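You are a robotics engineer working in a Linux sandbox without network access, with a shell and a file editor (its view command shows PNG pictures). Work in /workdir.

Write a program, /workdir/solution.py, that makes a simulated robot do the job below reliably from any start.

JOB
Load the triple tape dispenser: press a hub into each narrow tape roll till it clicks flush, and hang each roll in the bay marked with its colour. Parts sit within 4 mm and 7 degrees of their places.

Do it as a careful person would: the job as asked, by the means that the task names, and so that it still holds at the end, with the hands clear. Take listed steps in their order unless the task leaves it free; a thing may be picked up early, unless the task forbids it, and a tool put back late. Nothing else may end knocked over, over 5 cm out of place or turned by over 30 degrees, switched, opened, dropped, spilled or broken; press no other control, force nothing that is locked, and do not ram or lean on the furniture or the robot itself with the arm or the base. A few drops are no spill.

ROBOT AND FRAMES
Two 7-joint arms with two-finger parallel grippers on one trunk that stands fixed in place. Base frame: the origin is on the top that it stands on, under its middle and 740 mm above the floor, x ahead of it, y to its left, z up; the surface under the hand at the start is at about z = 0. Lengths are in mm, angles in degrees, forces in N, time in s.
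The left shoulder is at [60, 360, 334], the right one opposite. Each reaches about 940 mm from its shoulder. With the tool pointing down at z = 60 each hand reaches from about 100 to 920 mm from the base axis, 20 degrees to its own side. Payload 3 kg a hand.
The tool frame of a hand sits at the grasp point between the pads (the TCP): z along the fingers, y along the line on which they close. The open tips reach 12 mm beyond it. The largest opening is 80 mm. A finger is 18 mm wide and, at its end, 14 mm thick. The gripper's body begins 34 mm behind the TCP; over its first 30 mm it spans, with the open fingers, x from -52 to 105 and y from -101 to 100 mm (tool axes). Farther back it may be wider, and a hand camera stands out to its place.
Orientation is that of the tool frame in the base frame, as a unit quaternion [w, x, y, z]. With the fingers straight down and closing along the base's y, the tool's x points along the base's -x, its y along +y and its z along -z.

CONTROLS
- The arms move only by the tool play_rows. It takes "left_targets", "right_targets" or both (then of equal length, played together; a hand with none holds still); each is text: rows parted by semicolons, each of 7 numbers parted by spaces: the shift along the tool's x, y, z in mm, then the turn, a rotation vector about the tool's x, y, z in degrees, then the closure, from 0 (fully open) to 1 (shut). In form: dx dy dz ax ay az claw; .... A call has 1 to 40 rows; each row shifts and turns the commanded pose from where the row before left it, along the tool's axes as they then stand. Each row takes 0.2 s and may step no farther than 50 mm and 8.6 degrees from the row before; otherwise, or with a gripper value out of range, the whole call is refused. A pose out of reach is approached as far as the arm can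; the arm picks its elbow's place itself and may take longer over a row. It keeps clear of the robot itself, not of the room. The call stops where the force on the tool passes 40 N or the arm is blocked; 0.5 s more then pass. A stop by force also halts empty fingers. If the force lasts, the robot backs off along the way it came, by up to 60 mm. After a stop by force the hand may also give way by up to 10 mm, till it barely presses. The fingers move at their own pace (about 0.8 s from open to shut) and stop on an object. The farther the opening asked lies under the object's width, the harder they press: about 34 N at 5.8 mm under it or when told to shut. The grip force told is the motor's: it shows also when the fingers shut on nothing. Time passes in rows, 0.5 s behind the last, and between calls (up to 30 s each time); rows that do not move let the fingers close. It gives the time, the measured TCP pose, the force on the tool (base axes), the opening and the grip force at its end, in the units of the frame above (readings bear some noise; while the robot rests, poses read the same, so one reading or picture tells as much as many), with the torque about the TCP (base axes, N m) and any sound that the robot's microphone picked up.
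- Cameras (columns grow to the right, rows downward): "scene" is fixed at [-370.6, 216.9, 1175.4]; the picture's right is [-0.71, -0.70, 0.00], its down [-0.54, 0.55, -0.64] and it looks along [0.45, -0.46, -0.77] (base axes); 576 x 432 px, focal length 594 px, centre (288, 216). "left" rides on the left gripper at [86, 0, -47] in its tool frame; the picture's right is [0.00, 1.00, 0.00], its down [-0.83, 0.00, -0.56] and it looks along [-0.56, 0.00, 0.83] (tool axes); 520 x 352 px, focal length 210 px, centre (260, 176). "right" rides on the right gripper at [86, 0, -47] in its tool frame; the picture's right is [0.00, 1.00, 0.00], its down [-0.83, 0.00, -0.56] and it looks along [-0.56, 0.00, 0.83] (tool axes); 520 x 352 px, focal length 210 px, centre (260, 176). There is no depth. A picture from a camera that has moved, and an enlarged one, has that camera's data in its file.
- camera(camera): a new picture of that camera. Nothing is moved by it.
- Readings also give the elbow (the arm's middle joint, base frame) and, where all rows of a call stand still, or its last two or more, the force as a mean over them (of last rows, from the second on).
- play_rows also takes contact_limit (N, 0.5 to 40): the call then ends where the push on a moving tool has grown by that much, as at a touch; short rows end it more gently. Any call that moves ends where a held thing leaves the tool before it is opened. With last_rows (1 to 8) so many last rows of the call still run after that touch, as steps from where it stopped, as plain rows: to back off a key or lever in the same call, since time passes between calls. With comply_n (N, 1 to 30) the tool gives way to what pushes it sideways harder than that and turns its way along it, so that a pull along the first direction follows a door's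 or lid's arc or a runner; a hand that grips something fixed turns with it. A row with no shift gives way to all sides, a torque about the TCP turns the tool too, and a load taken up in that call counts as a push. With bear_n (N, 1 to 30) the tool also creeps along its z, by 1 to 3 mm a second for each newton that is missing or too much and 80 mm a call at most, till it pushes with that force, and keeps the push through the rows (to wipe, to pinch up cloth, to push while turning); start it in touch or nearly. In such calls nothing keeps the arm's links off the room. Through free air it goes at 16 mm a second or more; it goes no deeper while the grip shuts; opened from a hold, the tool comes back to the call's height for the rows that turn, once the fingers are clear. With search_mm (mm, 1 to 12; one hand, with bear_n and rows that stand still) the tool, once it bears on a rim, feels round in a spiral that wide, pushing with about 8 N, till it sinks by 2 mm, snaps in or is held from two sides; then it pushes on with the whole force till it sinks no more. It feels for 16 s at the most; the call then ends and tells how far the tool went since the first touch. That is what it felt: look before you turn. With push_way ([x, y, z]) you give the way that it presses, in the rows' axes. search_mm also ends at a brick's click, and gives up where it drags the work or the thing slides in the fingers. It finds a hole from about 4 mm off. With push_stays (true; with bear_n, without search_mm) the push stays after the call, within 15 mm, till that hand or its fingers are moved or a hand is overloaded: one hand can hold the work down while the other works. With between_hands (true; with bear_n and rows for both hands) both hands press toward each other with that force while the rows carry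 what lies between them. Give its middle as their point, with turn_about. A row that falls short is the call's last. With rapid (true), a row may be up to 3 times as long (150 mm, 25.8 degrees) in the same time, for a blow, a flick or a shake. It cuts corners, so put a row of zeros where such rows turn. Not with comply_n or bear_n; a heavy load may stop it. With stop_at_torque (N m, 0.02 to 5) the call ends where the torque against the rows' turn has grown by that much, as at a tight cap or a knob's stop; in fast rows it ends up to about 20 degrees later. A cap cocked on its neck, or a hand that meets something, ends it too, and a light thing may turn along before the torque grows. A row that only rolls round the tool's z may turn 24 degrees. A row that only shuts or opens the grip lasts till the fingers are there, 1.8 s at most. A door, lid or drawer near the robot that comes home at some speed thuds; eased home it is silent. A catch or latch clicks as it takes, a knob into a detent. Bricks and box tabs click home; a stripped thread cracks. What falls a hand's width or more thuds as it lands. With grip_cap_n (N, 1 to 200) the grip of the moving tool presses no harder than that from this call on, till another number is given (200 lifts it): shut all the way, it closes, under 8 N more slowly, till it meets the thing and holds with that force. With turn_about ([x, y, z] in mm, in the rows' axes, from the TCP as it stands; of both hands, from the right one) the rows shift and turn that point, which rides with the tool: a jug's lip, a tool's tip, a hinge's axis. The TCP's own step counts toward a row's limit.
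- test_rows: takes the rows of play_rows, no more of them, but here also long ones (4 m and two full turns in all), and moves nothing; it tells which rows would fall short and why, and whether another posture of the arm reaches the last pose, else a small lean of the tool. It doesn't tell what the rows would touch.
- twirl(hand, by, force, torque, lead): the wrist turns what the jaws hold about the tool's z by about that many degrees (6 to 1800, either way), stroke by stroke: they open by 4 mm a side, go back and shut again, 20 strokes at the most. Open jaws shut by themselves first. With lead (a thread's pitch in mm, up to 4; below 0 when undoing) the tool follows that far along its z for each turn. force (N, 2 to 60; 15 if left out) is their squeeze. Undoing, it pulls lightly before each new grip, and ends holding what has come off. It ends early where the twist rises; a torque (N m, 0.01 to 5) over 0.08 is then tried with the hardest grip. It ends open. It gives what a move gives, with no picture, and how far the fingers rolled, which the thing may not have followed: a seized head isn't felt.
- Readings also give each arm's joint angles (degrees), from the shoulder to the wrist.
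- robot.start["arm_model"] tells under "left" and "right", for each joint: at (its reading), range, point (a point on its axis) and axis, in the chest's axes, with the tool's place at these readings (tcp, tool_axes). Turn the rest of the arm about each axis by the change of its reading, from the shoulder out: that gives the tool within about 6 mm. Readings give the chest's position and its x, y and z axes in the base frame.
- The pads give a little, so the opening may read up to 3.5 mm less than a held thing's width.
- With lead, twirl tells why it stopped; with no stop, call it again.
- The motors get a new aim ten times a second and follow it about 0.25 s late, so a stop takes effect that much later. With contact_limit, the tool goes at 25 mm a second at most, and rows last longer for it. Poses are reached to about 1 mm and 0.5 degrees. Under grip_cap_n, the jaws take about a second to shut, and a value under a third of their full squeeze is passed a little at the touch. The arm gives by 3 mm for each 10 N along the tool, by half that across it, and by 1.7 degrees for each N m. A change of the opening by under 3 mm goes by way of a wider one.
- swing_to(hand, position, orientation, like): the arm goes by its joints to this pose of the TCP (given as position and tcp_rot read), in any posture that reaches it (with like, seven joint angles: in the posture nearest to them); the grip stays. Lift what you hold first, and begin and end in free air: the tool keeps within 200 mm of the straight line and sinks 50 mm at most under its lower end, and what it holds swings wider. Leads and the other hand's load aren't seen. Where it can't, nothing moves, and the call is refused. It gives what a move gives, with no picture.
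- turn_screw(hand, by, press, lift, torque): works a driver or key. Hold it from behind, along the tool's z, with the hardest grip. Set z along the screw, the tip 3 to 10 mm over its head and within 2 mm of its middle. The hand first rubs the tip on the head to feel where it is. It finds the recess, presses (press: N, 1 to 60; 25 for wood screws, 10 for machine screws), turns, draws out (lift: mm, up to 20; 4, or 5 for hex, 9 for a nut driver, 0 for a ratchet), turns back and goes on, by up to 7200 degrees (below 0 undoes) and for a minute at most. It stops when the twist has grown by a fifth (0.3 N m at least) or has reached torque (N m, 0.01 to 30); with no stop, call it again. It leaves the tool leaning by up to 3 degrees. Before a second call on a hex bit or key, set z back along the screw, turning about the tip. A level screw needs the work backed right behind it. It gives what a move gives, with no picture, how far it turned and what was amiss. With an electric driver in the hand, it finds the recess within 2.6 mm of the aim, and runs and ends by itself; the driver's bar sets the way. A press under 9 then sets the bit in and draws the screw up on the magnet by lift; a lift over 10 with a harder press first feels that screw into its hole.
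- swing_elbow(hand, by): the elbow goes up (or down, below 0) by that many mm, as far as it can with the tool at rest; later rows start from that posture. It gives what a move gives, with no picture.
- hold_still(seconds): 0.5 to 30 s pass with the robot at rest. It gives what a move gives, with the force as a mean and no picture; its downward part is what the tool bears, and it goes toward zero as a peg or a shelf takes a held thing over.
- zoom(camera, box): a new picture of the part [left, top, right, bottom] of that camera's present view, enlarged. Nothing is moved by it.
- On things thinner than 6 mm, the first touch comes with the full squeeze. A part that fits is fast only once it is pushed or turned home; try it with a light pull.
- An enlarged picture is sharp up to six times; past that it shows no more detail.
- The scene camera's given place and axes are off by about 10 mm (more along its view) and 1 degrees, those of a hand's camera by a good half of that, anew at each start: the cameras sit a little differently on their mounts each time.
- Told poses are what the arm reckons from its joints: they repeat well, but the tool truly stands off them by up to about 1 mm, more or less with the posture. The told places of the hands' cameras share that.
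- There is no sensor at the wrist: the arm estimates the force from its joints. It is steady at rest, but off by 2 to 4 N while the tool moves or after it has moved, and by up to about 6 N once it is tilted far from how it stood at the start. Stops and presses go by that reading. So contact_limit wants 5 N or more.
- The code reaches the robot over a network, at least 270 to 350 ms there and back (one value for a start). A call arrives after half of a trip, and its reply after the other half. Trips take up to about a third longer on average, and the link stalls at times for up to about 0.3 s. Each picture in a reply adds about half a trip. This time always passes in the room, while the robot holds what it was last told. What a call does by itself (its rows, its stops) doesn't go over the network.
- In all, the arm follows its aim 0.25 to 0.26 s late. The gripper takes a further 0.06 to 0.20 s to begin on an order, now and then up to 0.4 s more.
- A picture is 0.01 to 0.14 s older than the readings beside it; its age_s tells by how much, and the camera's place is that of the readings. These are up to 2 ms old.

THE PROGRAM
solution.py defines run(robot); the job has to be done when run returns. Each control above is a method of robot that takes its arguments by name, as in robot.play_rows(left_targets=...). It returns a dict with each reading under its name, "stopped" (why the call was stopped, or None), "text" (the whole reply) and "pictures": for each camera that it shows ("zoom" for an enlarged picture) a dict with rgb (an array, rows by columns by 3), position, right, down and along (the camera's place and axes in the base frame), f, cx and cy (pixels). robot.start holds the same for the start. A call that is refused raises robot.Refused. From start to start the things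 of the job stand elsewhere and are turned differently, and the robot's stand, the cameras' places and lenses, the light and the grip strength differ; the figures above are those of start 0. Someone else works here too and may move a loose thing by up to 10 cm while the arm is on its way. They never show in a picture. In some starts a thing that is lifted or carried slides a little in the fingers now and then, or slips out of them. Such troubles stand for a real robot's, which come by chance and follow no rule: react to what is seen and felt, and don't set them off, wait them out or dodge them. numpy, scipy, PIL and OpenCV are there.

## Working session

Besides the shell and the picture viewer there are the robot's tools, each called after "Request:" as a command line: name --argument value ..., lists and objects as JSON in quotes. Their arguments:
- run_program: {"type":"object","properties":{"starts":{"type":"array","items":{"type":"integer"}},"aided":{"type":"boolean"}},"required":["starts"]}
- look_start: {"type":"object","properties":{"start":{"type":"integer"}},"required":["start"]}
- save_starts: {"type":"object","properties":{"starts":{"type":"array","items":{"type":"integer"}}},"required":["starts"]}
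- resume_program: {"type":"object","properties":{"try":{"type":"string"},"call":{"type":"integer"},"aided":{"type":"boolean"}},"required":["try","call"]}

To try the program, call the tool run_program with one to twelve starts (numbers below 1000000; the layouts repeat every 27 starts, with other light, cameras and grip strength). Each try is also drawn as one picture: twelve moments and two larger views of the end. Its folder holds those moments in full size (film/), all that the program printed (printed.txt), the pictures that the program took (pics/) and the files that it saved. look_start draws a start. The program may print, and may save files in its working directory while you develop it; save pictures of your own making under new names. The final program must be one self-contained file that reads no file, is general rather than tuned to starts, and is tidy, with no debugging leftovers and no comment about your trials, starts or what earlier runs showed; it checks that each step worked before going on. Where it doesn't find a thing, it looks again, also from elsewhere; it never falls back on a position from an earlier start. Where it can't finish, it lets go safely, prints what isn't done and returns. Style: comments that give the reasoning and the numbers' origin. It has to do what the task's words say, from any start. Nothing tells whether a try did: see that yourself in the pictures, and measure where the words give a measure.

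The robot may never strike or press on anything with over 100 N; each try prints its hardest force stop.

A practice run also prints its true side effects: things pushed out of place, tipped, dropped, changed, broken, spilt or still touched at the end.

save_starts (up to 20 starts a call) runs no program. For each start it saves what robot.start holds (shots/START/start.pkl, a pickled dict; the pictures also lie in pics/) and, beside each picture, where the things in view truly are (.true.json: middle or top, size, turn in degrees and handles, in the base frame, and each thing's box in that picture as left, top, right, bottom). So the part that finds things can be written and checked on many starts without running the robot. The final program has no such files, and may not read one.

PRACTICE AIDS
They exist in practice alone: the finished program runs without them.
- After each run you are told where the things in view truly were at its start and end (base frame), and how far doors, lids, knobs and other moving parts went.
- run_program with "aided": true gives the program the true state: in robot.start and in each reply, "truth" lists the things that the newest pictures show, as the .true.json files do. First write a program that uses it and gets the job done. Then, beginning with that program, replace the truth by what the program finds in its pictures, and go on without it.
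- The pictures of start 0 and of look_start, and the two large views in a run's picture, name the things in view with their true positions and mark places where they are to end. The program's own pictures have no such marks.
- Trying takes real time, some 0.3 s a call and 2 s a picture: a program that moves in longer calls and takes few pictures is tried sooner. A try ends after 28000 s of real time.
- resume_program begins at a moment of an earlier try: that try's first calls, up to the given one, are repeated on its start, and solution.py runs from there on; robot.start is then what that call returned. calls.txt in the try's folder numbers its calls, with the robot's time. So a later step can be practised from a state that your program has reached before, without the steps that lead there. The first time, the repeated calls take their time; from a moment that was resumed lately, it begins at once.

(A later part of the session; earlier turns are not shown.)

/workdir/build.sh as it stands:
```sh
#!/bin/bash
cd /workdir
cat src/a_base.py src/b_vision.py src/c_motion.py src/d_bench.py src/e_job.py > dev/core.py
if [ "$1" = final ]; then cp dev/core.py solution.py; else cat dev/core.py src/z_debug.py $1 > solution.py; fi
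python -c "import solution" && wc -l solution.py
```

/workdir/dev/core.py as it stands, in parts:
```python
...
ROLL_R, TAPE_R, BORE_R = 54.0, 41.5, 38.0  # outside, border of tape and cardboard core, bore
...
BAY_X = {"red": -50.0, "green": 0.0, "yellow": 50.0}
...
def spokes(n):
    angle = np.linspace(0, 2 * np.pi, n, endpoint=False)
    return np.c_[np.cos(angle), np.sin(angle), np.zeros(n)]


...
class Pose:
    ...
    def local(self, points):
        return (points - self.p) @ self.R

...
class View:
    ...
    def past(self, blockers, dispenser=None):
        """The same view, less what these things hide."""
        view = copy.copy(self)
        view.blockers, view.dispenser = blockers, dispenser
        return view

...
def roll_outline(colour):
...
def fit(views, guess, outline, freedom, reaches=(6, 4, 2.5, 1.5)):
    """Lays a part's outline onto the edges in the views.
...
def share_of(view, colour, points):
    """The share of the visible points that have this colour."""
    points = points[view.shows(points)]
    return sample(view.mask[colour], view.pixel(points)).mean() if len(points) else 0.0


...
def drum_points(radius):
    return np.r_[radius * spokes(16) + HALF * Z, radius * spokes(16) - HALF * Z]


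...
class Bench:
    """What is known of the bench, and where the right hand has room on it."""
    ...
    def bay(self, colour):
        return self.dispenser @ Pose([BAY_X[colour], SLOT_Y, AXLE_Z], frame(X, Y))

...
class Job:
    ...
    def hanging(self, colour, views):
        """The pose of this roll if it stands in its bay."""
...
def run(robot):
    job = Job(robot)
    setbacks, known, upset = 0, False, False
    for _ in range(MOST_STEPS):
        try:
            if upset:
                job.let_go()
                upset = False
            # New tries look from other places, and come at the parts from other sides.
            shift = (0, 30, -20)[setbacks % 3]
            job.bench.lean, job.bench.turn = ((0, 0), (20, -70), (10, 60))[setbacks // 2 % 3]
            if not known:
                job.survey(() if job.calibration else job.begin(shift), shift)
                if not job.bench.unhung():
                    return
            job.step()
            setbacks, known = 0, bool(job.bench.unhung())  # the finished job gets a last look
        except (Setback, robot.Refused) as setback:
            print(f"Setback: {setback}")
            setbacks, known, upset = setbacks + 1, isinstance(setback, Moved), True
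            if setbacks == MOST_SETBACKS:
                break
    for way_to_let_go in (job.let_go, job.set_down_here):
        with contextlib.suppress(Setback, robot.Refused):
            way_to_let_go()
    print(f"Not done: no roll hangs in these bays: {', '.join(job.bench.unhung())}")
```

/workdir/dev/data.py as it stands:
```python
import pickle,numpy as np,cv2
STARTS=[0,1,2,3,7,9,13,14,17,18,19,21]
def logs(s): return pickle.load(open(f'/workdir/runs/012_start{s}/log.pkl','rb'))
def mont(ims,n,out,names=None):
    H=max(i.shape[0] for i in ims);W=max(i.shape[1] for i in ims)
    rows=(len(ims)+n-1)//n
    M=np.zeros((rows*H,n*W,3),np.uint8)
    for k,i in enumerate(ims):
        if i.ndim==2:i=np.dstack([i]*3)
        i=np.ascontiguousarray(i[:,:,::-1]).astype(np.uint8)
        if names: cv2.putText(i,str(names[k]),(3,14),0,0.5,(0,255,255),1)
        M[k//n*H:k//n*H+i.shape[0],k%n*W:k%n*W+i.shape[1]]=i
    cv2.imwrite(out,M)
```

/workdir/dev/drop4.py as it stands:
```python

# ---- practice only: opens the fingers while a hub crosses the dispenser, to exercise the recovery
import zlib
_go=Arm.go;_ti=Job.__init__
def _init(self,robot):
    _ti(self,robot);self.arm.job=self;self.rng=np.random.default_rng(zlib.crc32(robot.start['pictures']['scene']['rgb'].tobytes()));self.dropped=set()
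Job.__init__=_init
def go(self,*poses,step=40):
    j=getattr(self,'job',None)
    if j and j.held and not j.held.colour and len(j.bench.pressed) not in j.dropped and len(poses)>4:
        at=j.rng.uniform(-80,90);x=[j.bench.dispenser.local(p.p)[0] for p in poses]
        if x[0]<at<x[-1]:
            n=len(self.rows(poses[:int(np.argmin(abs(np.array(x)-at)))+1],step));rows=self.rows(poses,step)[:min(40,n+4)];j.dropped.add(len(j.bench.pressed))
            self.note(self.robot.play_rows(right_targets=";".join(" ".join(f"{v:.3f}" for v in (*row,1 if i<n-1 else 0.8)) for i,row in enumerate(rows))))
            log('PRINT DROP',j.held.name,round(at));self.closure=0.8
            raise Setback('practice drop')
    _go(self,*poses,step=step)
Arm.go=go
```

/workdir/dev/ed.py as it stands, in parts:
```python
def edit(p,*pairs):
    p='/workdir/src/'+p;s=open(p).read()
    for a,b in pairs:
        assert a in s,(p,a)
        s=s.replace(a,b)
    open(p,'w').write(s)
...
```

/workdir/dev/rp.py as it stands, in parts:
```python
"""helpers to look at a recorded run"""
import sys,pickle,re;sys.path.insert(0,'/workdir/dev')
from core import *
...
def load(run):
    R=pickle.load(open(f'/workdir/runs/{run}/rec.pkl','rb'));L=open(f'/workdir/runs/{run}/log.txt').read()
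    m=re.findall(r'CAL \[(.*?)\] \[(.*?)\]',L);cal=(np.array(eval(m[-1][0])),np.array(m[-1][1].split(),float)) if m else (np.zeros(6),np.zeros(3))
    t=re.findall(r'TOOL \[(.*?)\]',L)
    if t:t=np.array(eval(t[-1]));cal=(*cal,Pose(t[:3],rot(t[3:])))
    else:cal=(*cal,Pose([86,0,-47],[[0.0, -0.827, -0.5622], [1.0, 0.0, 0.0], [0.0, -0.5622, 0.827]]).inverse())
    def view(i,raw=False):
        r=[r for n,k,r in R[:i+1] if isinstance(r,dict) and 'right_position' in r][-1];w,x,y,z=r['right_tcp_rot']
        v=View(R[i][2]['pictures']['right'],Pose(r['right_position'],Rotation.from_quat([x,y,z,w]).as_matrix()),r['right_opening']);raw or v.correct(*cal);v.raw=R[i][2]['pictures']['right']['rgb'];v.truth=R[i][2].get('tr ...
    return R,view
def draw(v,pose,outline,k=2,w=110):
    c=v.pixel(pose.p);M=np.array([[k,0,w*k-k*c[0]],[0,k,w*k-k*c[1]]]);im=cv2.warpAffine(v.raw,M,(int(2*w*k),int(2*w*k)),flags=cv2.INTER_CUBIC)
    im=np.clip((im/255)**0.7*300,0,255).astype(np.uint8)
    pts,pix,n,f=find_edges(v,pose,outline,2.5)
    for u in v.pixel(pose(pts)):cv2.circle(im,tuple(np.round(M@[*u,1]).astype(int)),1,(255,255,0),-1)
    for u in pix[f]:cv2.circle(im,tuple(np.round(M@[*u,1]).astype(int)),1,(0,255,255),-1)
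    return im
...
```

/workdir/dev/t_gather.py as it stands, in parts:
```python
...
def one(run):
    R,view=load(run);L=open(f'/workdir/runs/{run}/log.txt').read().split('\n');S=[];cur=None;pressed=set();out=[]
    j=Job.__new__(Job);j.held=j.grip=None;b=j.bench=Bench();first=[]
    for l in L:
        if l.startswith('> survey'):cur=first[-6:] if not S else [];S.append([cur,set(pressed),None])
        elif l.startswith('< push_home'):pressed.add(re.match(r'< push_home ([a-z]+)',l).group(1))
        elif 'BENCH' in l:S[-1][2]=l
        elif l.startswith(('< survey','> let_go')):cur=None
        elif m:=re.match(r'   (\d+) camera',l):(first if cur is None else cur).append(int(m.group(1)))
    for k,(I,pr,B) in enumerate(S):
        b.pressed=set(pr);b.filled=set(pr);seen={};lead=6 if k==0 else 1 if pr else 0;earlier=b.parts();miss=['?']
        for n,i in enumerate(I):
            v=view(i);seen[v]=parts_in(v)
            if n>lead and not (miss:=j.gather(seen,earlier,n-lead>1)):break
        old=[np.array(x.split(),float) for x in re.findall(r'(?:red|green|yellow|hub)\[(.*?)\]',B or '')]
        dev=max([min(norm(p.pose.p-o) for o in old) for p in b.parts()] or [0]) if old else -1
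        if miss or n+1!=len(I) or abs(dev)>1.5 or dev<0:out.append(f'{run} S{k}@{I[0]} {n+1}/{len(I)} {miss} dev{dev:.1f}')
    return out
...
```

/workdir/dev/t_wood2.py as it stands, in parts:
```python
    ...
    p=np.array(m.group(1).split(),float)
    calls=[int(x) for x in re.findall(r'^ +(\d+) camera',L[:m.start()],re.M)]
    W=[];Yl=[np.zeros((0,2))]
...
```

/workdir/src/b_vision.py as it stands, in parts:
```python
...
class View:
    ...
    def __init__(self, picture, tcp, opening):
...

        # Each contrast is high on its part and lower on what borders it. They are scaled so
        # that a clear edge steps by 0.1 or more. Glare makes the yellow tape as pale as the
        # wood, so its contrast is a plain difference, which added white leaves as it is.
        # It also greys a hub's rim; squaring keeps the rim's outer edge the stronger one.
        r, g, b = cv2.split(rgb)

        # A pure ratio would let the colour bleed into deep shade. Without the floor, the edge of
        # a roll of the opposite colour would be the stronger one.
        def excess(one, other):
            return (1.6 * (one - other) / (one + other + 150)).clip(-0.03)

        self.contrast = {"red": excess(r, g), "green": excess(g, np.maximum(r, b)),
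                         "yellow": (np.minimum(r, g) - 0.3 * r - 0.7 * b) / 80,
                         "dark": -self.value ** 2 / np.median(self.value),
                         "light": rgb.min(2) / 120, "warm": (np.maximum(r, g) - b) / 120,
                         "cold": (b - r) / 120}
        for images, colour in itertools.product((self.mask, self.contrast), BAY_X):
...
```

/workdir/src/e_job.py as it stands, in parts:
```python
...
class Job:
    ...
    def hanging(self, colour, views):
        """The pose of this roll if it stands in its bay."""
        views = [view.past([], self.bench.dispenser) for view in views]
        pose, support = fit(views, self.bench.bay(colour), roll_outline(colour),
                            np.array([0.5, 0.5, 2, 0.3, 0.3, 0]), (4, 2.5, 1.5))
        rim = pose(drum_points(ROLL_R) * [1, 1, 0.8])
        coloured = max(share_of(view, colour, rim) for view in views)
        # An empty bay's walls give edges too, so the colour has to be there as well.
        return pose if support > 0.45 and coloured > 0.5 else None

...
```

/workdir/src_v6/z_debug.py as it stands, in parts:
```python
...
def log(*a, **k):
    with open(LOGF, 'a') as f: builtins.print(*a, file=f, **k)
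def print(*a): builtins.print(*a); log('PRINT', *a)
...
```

View /tmp/a.png

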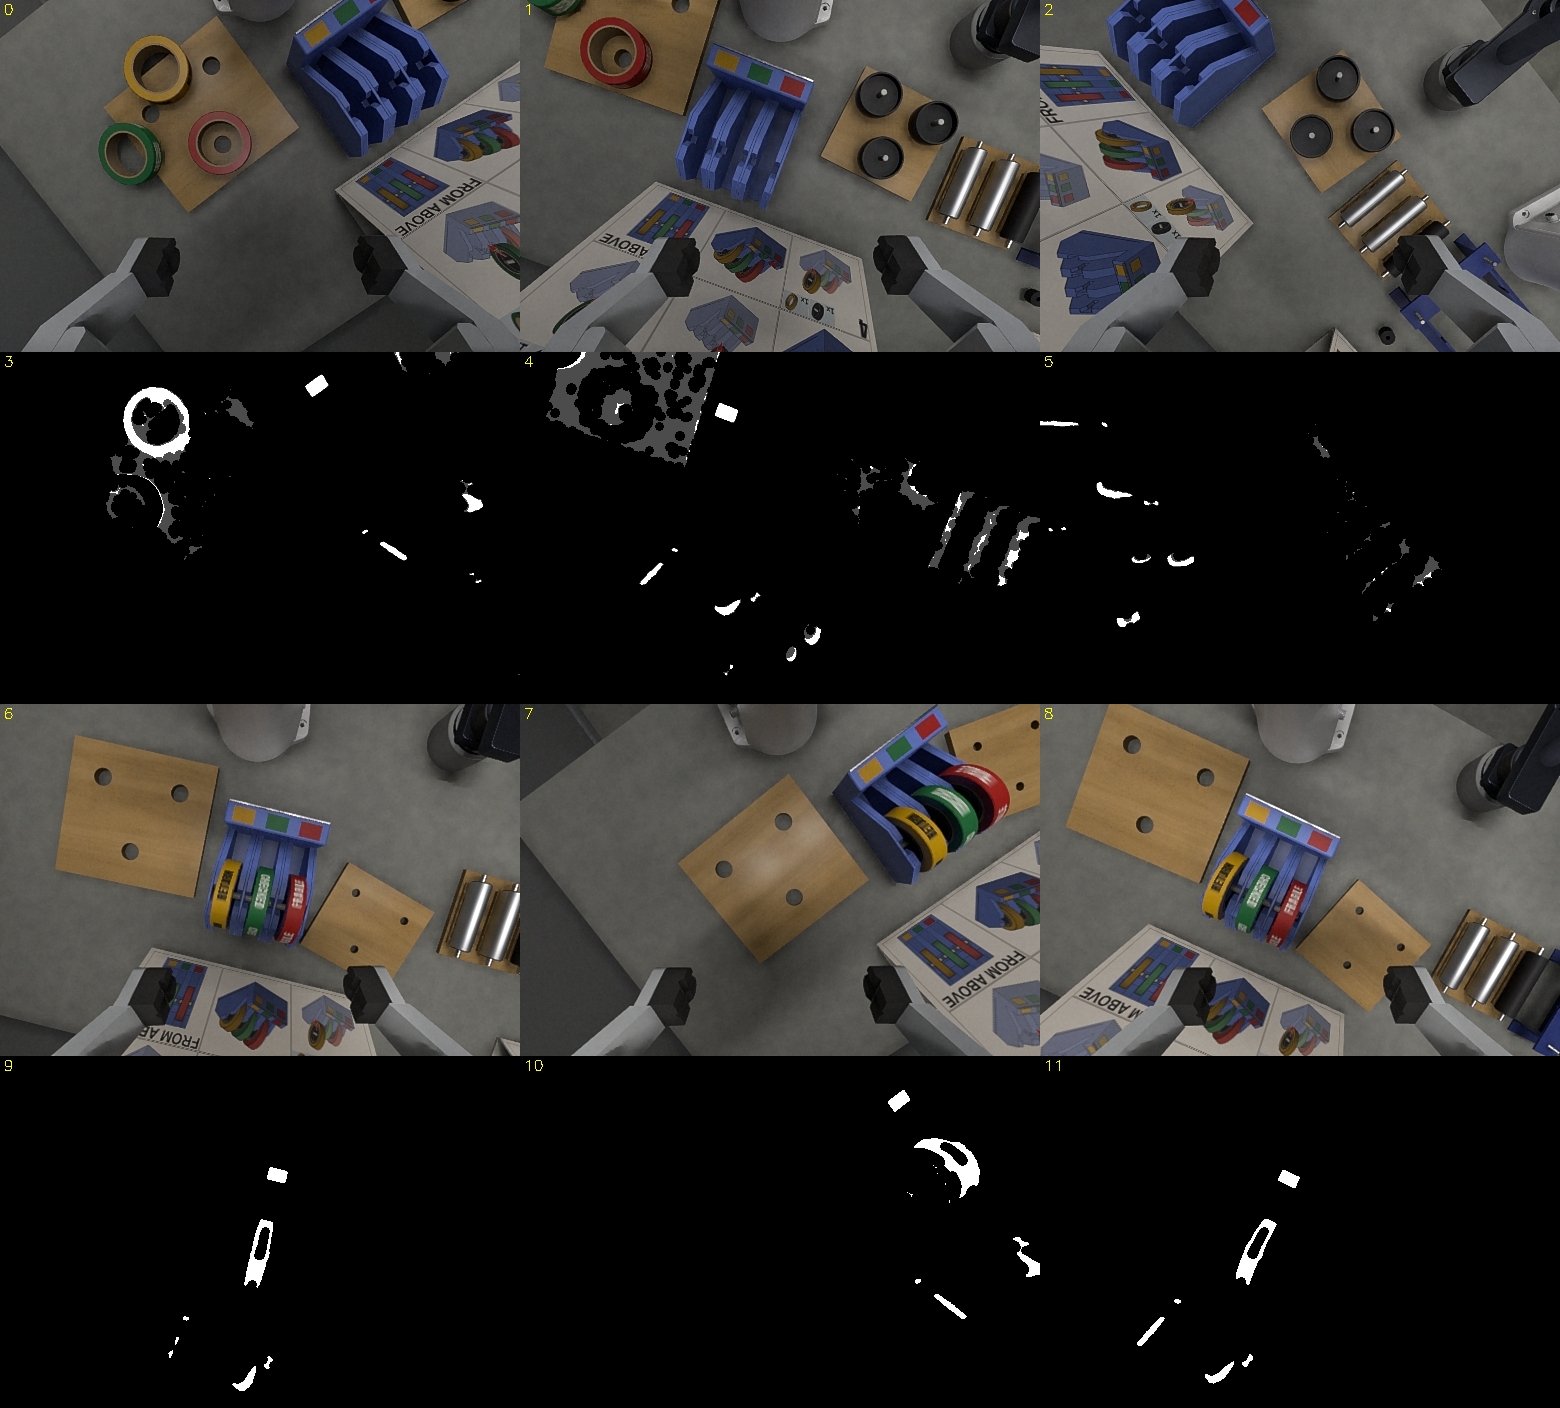

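```bash
cd /workdir && export OMP_NUM_THREADS=1 OPENBLAS_NUM_THREADS=1; cat > dev/t_hang.py <<'E'
import sys,glob;sys.path.insert(0,'/workdir/dev')
from rp import *
from multiprocessing import Pool
def one(d):
    run=d.split('/')[-1]
    try:R,view=load(run)
    except Exception:return []
    L=open(d+'/log.txt').read();out=[]
    if 'Not done' in L or 'CRASH' in L or '> survey' not in L:return []
    j=Job.__new__(Job);j.held=j.grip=None;b=j.bench=Bench()
    for kind,txt in (('end',L[L.rindex('> survey'):]),('empty',L[L.index('> survey'):L.index('< survey')])):
        V=[view(int(x)) for x in re.findall(r'^ +(\d+) camera',txt,re.M)[:3]]
        if not any(map(j.locate_dispenser,V[::-1])):continue
        views=[v.past([],b.dispenser) for v in V]
        for c in BAY_X:
            pose, support = fit(views, b.bay(c), roll_outline(c),np.array([0.5, 0.5, 2, 0.3, 0.3, 0]), (4, 2.5, 1.5))
            sh=[max(share_of(v,c,pose(P)) for v in views) for P in (drum_points(ROLL_R)*[1,1,.8],np.r_[*(52*spokes(48)+z*Z for z in (-9,9))])]
            out.append((kind,run,c,round(support,2),*np.round(sh,2).tolist(),j.hanging(c,V) is not None))
    return out
O=sum(Pool(2).map(one,sorted(glob.glob('/workdir/runs/02[3-9]*')+glob.glob('/workdir/runs/03*'))),[])
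for kind,sg in (('end',1),('empty',-1)):
    A=[o for o in O if o[0]==kind];print(kind,len(A),sum(o[-1] for o in A))
    for k in (3,4,5):print([f'{o[1][9:]}{o[2][0]} {o[3]:.2f} {o[4]:.2f} {o[5]:.2f}' for o in sorted(A,key=lambda o:sg*o[k])[:6]])
E
python dev/t_hang.py
```

```text
end 183 181
['148g 0.41 0.71 0.82', '233g 0.44 0.88 1.02', '55g 0.46 0.87 0.90', '228g 0.46 0.87 0.98', '311g 0.46 0.92 0.98', '110g 0.47 0.89 0.99']
['148g 0.41 0.71 0.82', '83r 0.93 0.74 0.94', '309r 0.84 0.74 0.96', '237r 0.86 0.75 0.93', '122g 0.47 0.76 0.87', '138r 0.81 0.76 0.95']
['148g 0.41 0.71 0.82', '122g 0.47 0.76 0.87', '83g 0.49 0.91 0.89', '55g 0.46 0.87 0.90', '111y 0.80 0.86 0.92', '116g 0.61 1.00 0.93']
empty 183 2
['114r 0.95 0.92 1.03', '114y 0.89 0.97 1.01', '237y 0.52 0.00 0.00', '100y 0.48 0.00 0.00', '141y 0.32 0.00 0.00', '127y 0.31 0.00 0.00']
['114y 0.89 0.97 1.01', '114r 0.95 0.92 1.03', '83r 0.00 0.09 0.01', '65y 0.10 0.05 0.05', '137r 0.00 0.04 0.00', '233y 0.00 0.03 0.00']
['114r 0.95 0.92 1.03', '114y 0.89 0.97 1.01', '309y 0.21 0.01 0.08', '106r 0.00 0.00 0.06', '65y 0.10 0.05 0.05', '305y 0.15 0.03 0.03']
```

```bash
cd /workdir && export OMP_NUM_THREADS=1 OPENBLAS_NUM_THREADS=1; cat > /tmp/m.py <<'E'
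import sys,glob;sys.path.insert(0,'/workdir/dev')
from rp import *
ims=[]
for run in ('029_start148','027_start233','030_start311'):
    R,view=load(run);L=open(f'runs/{run}/log.txt').read()
    j=Job.__new__(Job);j.held=j.grip=None;b=j.bench=Bench()
    V=[view(int(x)) for x in re.findall(r'^ +(\d+) camera',L[L.rindex('> survey'):],re.M)[:3]]
    any(map(j.locate_dispenser,V[::-1]));views=[v.past([],b.dispenser) for v in V];c='green'
    pose, support = fit(views, b.bay(c), roll_outline(c),np.array([0.5, 0.5, 2, 0.3, 0.3, 0]), (4, 2.5, 1.5))
    print(b.bay(c).local(pose.p),support)
    for v in views[:2]:
        ims.append(draw(v,pose,roll_outline(c),4,48));v.raw=np.uint8(np.dstack([np.clip(v.contrast[c]*600+50,0,255)]*3));ims.append(draw(v,pose,roll_outline(c),4,48))
mont(ims,4,'/tmp/a.png',list(range(len(ims))))
E
python /tmp/m.py
```

```text
[-2.2  1.6 -1.9] 0.40875912408759124
[-0.5  0.6 -1.3] 0.4411764705882353
[-1.4  0.9 -2.2] 0.45588235294117646
```

View /tmp/a.png

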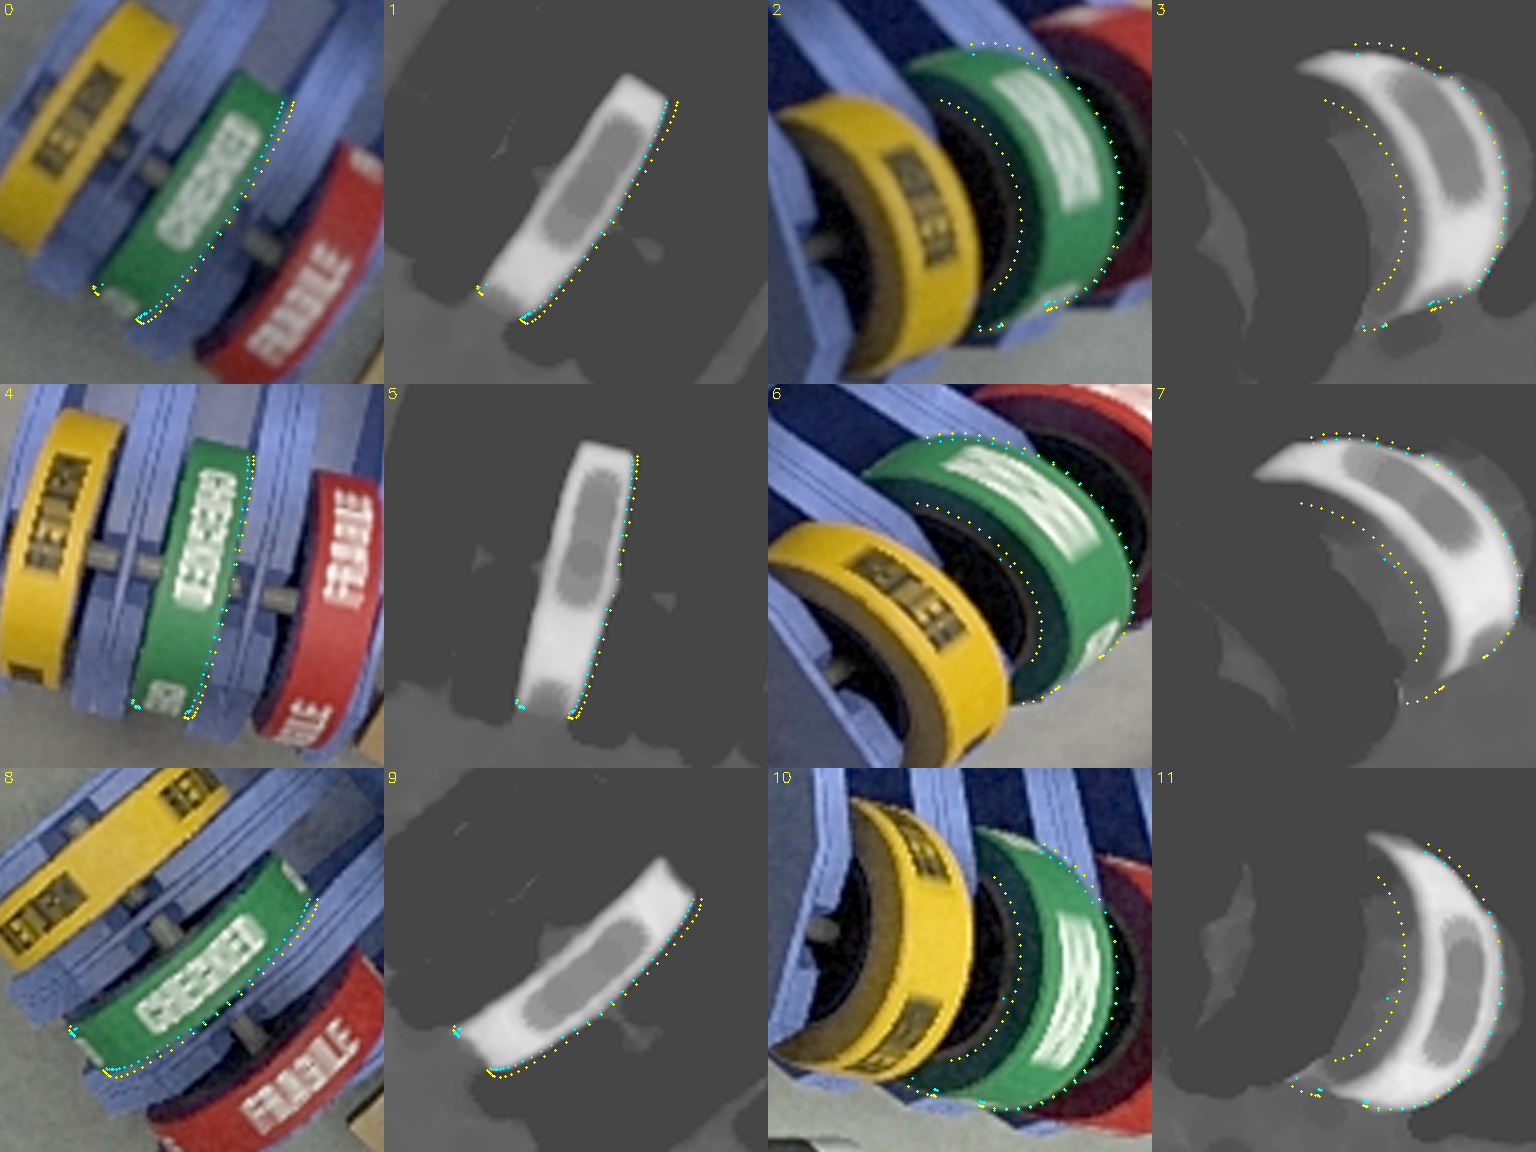

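```bash
cd /workdir && export OMP_NUM_THREADS=1 OPENBLAS_NUM_THREADS=1; cat dev/t_con.py dev/mkroll.py; ls -lt dev/*.py | head -20
```

```text
import sys,glob;sys.path.insert(0,'/workdir/dev')
from rp import *
import types
from multiprocessing import Pool
np.set_printoptions(precision=2)
D=pickle.load(open('/workdir/dev/rolls.pkl','rb'));src=open('/workdir/dev/core.py').read()
old='"green": excess(g, np.maximum(r, b)),'
VAR={n:old[:-1]+f'.clip({c}),' for n,c in (('-.15',-.15),('-.07',-.07),('0',0))}
def one(name):
    m=types.ModuleType('m');exec(src.replace(old,VAR[name]),m.__dict__);out=collections.defaultdict(list)
    for d in D:
        t=d['t'];col=t['name'].split()[1]
        if col!='green':continue
        v=m.View(d['pic'],Pose(*d['tool']),d['op']);v.eye=Pose(*d['eye']);c=np.array(t['centre']);o=m.roll_outline(col);k=d['kind']
        if k=='heldE':
            p,s=m.fit([v],v.tool@Pose([0,0,51.3],frame(Y,Z)),o,np.array([10,10,2,.5,.5,10.5]),(14,8,5,3,2));e=(p.p-c)@v.tool.R
        else:
            g=Pose(c+[1,-1,0],frame(rot((t['yaw']+90)*Z)[:,0],Z) if k=='stand' else np.eye(3));p,s=m.fit([v],g,o,FREE,(10,6,4,2.5,1.5));e=(p.p-c)@v.eye.R
        out[k,col].append([*e,s])
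    txt=''
    for k in sorted(out):
        a=np.array(out[k]);txt+=f'{name} {k} n{len(a)} med {np.median(a[:,:3],0)} p90 {np.percentile(abs(a[:,:3]),90,0)} max {abs(a[:,:3]).max(0).round(1)} sup {np.percentile(a[:,3],[0,5,50])}\n'
    return txt
print('\n'.join(Pool(2).map(one,list(VAR))))
import sys,glob;sys.path.insert(0,'/workdir/dev')
from rp import *
rng=np.random.default_rng(0);D=[]
for d in sorted(glob.glob('/workdir/runs/02[1258]_*')):
    run=d.split('/')[-1]
    try:R,view=load(run)
    except Exception as e:continue
    cand=collections.defaultdict(list);last=None
    for i,(n,k,r) in enumerate(R):
        if isinstance(r,dict) and 'right_position' in r:last=r
        if n!='camera' or i<25:continue
        for t in r.get('truth') or []:
            if not t['name'].startswith('narrow'):continue
            c=np.array(t['centre']);dist=norm(c-last['right_position']);op=last['right_opening']
            if 22<op<26 and dist<62 and t['tilt']>85 and t['tilt']<95:kind='heldE'
            elif op>27 and dist<170 and t['tilt'] in (0,180) and c[2]==24 and apart(c,np.array(last['right_position']))<70:kind='flat'
            elif op>45 and dist<210 and t['tilt']==90 and c[2] in(66,54):kind='stand'
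            elif 14<op<19 and dist<55 and t['tilt']<3:kind='heldF'
            else:continue
            cand[kind].append((i,t,last))
    for kind,L in cand.items():
        for j in rng.permutation(len(L))[:10 if kind=='heldE' else 4]:
            i,t,last=L[j];v=view(i);D.append(dict(run=run,i=i,kind=kind,t=t,pic=R[i][2]['pictures']['right'],eye=(v.eye.p,v.eye.R),tool=(v.tool.p,v.tool.R),op=v.opening))
pickle.dump(D,open('/workdir/dev/rolls.pkl','wb'));print(collections.Counter(d['kind'] for d in D))
-rw-r--r-- 1 agent agent  1417 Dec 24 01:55 dev/t_hang.py
-rw-r--r-- 1 agent agent 86519 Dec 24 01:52 dev/core.py
-rw-r--r-- 1 agent agent  1615 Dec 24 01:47 dev/t_gather.py
-rw-r--r-- 1 agent agent  1673 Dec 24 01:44 dev/t_wood2.py
-rw-r--r-- 1 agent agent  1359 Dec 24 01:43 dev/t_wood.py
-rw-r--r-- 1 agent agent  1703 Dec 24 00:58 dev/t_search.py
-rw-r--r-- 1 agent agent  4614 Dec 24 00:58 dev/t_plan.py
-rw-r--r-- 1 agent agent  1072 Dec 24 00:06 dev/drop4.py
-rw-r--r-- 1 agent agent   878 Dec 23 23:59 dev/t_search2.py
-rw-r--r-- 1 agent agent  1663 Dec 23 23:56 dev/mksearch.py
-rw-r--r-- 1 agent agent  2041 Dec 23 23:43 dev/t_leaf.py
-rw-r--r-- 1 agent agent  1351 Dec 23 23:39 dev/t_con.py
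-rw-r--r-- 1 agent agent   647 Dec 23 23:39 dev/t_held.py
-rw-r--r-- 1 agent agent  1437 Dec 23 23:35 dev/mkroll.py
-rw-r--r-- 1 agent agent   939 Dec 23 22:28 dev/drop3.py
-rw-r--r-- 1 agent agent  1018 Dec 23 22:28 dev/slips.py
-rw-r--r-- 1 agent agent  1018 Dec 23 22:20 dev/t_cal.py
-rw-r--r-- 1 agent agent  1759 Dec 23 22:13 dev/rp.py
-rw-r--r-- 1 agent agent  1199 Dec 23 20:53 dev/t_land.py
-rw-r--r-- 1 agent agent   346 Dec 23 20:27 dev/res76.py
```

```bash
cd /workdir && export OMP_NUM_THREADS=1 OPENBLAS_NUM_THREADS=1; sed -i "s/^VAR=.*/VAR={'old':old,**{str(k):f'\"green\": excess(g, {1-k} * r + {k} * b),' for k in (.15,.25,.35)}}/" dev/t_con.py; python dev/t_con.py
python - <<'E'
import sys;sys.path.insert(0,'dev')
from ed import *
edit('b_vision.py',('excess(g, np.maximum(r, b))','excess(g, 0.75 * r + 0.25 * b)'))
E
./build.sh; python dev/t_hang.py
```

```text
old ('flat', 'green') n42 med [-0.09  0.67 -0.09] p90 [0.64 1.23 1.11] max [1.1 1.6 2. ] sup [0.91 0.92 0.99]
old ('heldE', 'green') n85 med [-0.32 -0.15 -0.45] p90 [1.38 1.02 1.63] max [3.2 1.8 4.9] sup [0.61 0.77 0.88]
old ('heldF', 'green') n41 med [ 0.01  0.5  -0.34] p90 [0.88 1.14 1.47] max [1.2 1.5 1.8] sup [0.54 0.69 0.84]
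old ('stand', 'green') n55 med [-0.22  0.15  0.57] p90 [1.09 1.1  2.14] max [1.3 1.7 4. ] sup [0.77 0.83 0.96]

0.15 ('flat', 'green') n42 med [-0.12  0.64 -0.14] p90 [0.66 1.19 1.31] max [1.1 1.6 2.1] sup [0.89 0.95 1.  ]
0.15 ('heldE', 'green') n85 med [-0.22 -0.16 -0.49] p90 [1.2  1.12 1.19] max [2.9 1.5 4.8] sup [0.66 0.76 0.88]
0.15 ('heldF', 'green') n41 med [ 0.03  0.47 -0.38] p90 [0.85 1.08 1.29] max [1.3 1.4 1.6] sup [0.64 0.75 0.86]
0.15 ('stand', 'green') n55 med [-0.01  0.01  0.79] p90 [1.26 1.15 2.64] max [1.9 2.  5.1] sup [0.81 0.86 0.97]

0.25 ('flat', 'green') n42 med [-0.13  0.65 -0.2 ] p90 [0.67 1.2  1.22] max [1.1 1.6 1.9] sup [0.85 0.95 0.99]
0.25 ('heldE', 'green') n85 med [-0.12 -0.17 -0.49] p90 [1.23 1.15 1.2 ] max [3.1 1.5 4.9] sup [0.6  0.78 0.88]
0.25 ('heldF', 'green') n41 med [ 0.02  0.49 -0.29] p90 [0.92 1.06 1.35] max [1.1 1.4 1.8] sup [0.6  0.68 0.85]
0.25 ('stand', 'green') n55 med [-0.07  0.01  0.68] p90 [1.19 1.19 2.49] max [2.  1.7 4.3] sup [0.82 0.86 0.99]

0.35 ('flat', 'green') n42 med [-0.14  0.65 -0.25] p90 [0.64 1.18 1.2 ] max [1.1 1.6 2. ] sup [0.86 0.94 0.98]
0.35 ('heldE', 'green') n85 med [-0.1  -0.08 -0.53] p90 [1.19 1.15 1.24] max [2.8 1.6 4.7] sup [0.56 0.76 0.88]
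0.35 ('heldF', 'green') n41 med [ 0.06  0.52 -0.36] p90 [0.83 1.06 1.35] max [1.1 1.4 2.1] sup [0.62 0.64 0.81]
0.35 ('stand', 'green') n55 med [-0.04  0.    0.58] p90 [1.2  1.17 2.34] max [1.9 1.7 4.1] sup [0.81 0.87 0.97]

1873 solution.py
end 183 183
['55g 0.70 0.66 0.92', '150g 0.72 0.86 0.99', '150y 0.72 0.91 1.01', '138y 0.73 0.95 0.95', '58y 0.75 0.88 0.94', '138g 0.76 0.98 1.03']
['127g 0.93 0.64 0.96', '55g 0.70 0.66 0.92', '148g 0.80 0.68 0.94', '110g 0.91 0.73 0.96', '100g 0.92 0.73 0.92', '304g 0.79 0.73 0.90']
['304g 0.79 0.73 0.90', '111y 0.80 0.86 0.92', '55g 0.70 0.66 0.92', '100g 0.92 0.73 0.92', '228r 0.89 0.80 0.93', '237r 0.86 0.75 0.93']
empty 183 2
['114r 0.95 0.92 1.03', '114y 0.89 0.97 1.01', '237y 0.52 0.00 0.00', '100y 0.48 0.00 0.00', '141y 0.32 0.00 0.00', '127y 0.31 0.00 0.00']
['114y 0.89 0.97 1.01', '114r 0.95 0.92 1.03', '83r 0.00 0.09 0.01', '65y 0.10 0.05 0.05', '137r 0.00 0.04 0.00', '233y 0.00 0.03 0.00']
['114r 0.95 0.92 1.03', '114y 0.89 0.97 1.01', '309y 0.21 0.01 0.08', '106r 0.00 0.00 0.06', '65y 0.10 0.05 0.05', '305y 0.15 0.03 0.03']
```

```bash
cd /workdir && export OMP_NUM_THREADS=1 OPENBLAS_NUM_THREADS=1; python - <<'E'
import sys;sys.path.insert(0,'dev')
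from ed import *
edit('e_job.py',('rim = pose(drum_points(ROLL_R) * [1, 1, 0.8])','rim = pose(drum_points(ROLL_R - 2) * [1, 1, 0.75])  # beside the print'))
edit('b_vision.py',('''        # a roll of the opposite colour would be the stronger one.
''','''        # a roll of the opposite colour would be the stronger one. Green is set against the mix
        # of red and blue that leaves the dispenser and the yellow tape at zero.
'''))
E
./build.sh; timeout 400 python dev/t_search.py; python dev/t_gather.py 030
```

```text
1874 solution.py
(9, 2) 020_start2@24 green [330.0, -408.0, 20.0] t8 n3/3 none 
(12, 2) 021_start29@264 green [415.0, -267.0, 66.0] t90 n3/7 poor [ 2.2 -1.5 -6.8] dt2
(26, 2) 021_start39@22 green [240.0, -510.0, 20.0] t9 n3/3 none 
(89, 1) 028_start105@146 red [633.0, -532.0, 54.0] t90 n5/5 none 
(90, 1) 028_start105@185 red [633.0, -532.0, 54.0] t90 n3/7 wrong [ 30.4 -86.1 -18.8] dt8
(119, 2) 028_start83@188 green [650.0, -265.0, 54.0] t90 n4/4 none 
(125, 3) 028_start88@267 yellow [447.0, -609.0, 21.0] t10 n3/3 poor [5.5 1.6 3. ] dt1
(130, 2) 028_start93@21 green [240.0, -510.0, 20.0] t9 n3/3 none 
(132, 2) 028_start93@229 green [686.0, -322.0, 54.0] t90 n8/8 none 
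(139, 2) 028_start95@300 green [684.0, -338.0, 54.0] t90 n3/6 poor [-4.9 -3.4  0.5] dt4
(147, 2) 029_start137@21 green [330.0, -408.0, 20.0] t8 n3/3 none 
(153, 4) 029_start143@250 None [377.0, -358.0, 33.0] t164 n3/4 wrong [-33.6  -4.8  27.2] dt28
(154, 4) 029_start143@271 None [377.0, -358.0, 33.0] t164 n3/3 wrong [-33.3  -6.5  23.9] dt22
(157, 4) 029_start146@127 None [429.0, -252.0, 38.0] t66 n3/4 poor [-0.4  0.5  0.3] dt17
(158, 4) 029_start146@225 None [429.0, -252.0, 38.0] t66 n3/4 poor [-0.8  0.   0.7] dt17
(160, 4) 029_start150@81 None [381.0, -494.0, 21.0] t164 n3/3 none 
Counter({'ok': 185, 'none': 8, 'poor': 5, 'wrong': 3}) 3.135135135135135 1.2666364833490171
030_start300 S1@212 3/3 [] dev1.6
030_start301 S4@324 3/3 [] dev1.9
030_start302 S1@218 3/3 [] dev2.8
030_start303 S1@202 3/3 [] dev2.1
030_start304 S1@224 3/3 [] dev4.2
030_start305 S1@217 3/3 [] dev1.6
030_start306 S1@48 3/3 ['the yellow roll'] dev1.4
030_start307 S2@293 3/3 [] dev1.8
030_start308 S1@233 3/3 [] dev2.2
030_start309 S1@233 4/10 [] dev-1.0
030_start309 S2@254 4/9 [] dev2.9
030_start309 S3@293 3/3 [] dev1.9
030_start310 S1@252 3/3 [] dev1.7
030_start311 S1@208 3/3 [] dev1.9
```

```bash
cd /workdir && ./build.sh dev/drop4.py
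```

```text
1892 solution.py
```

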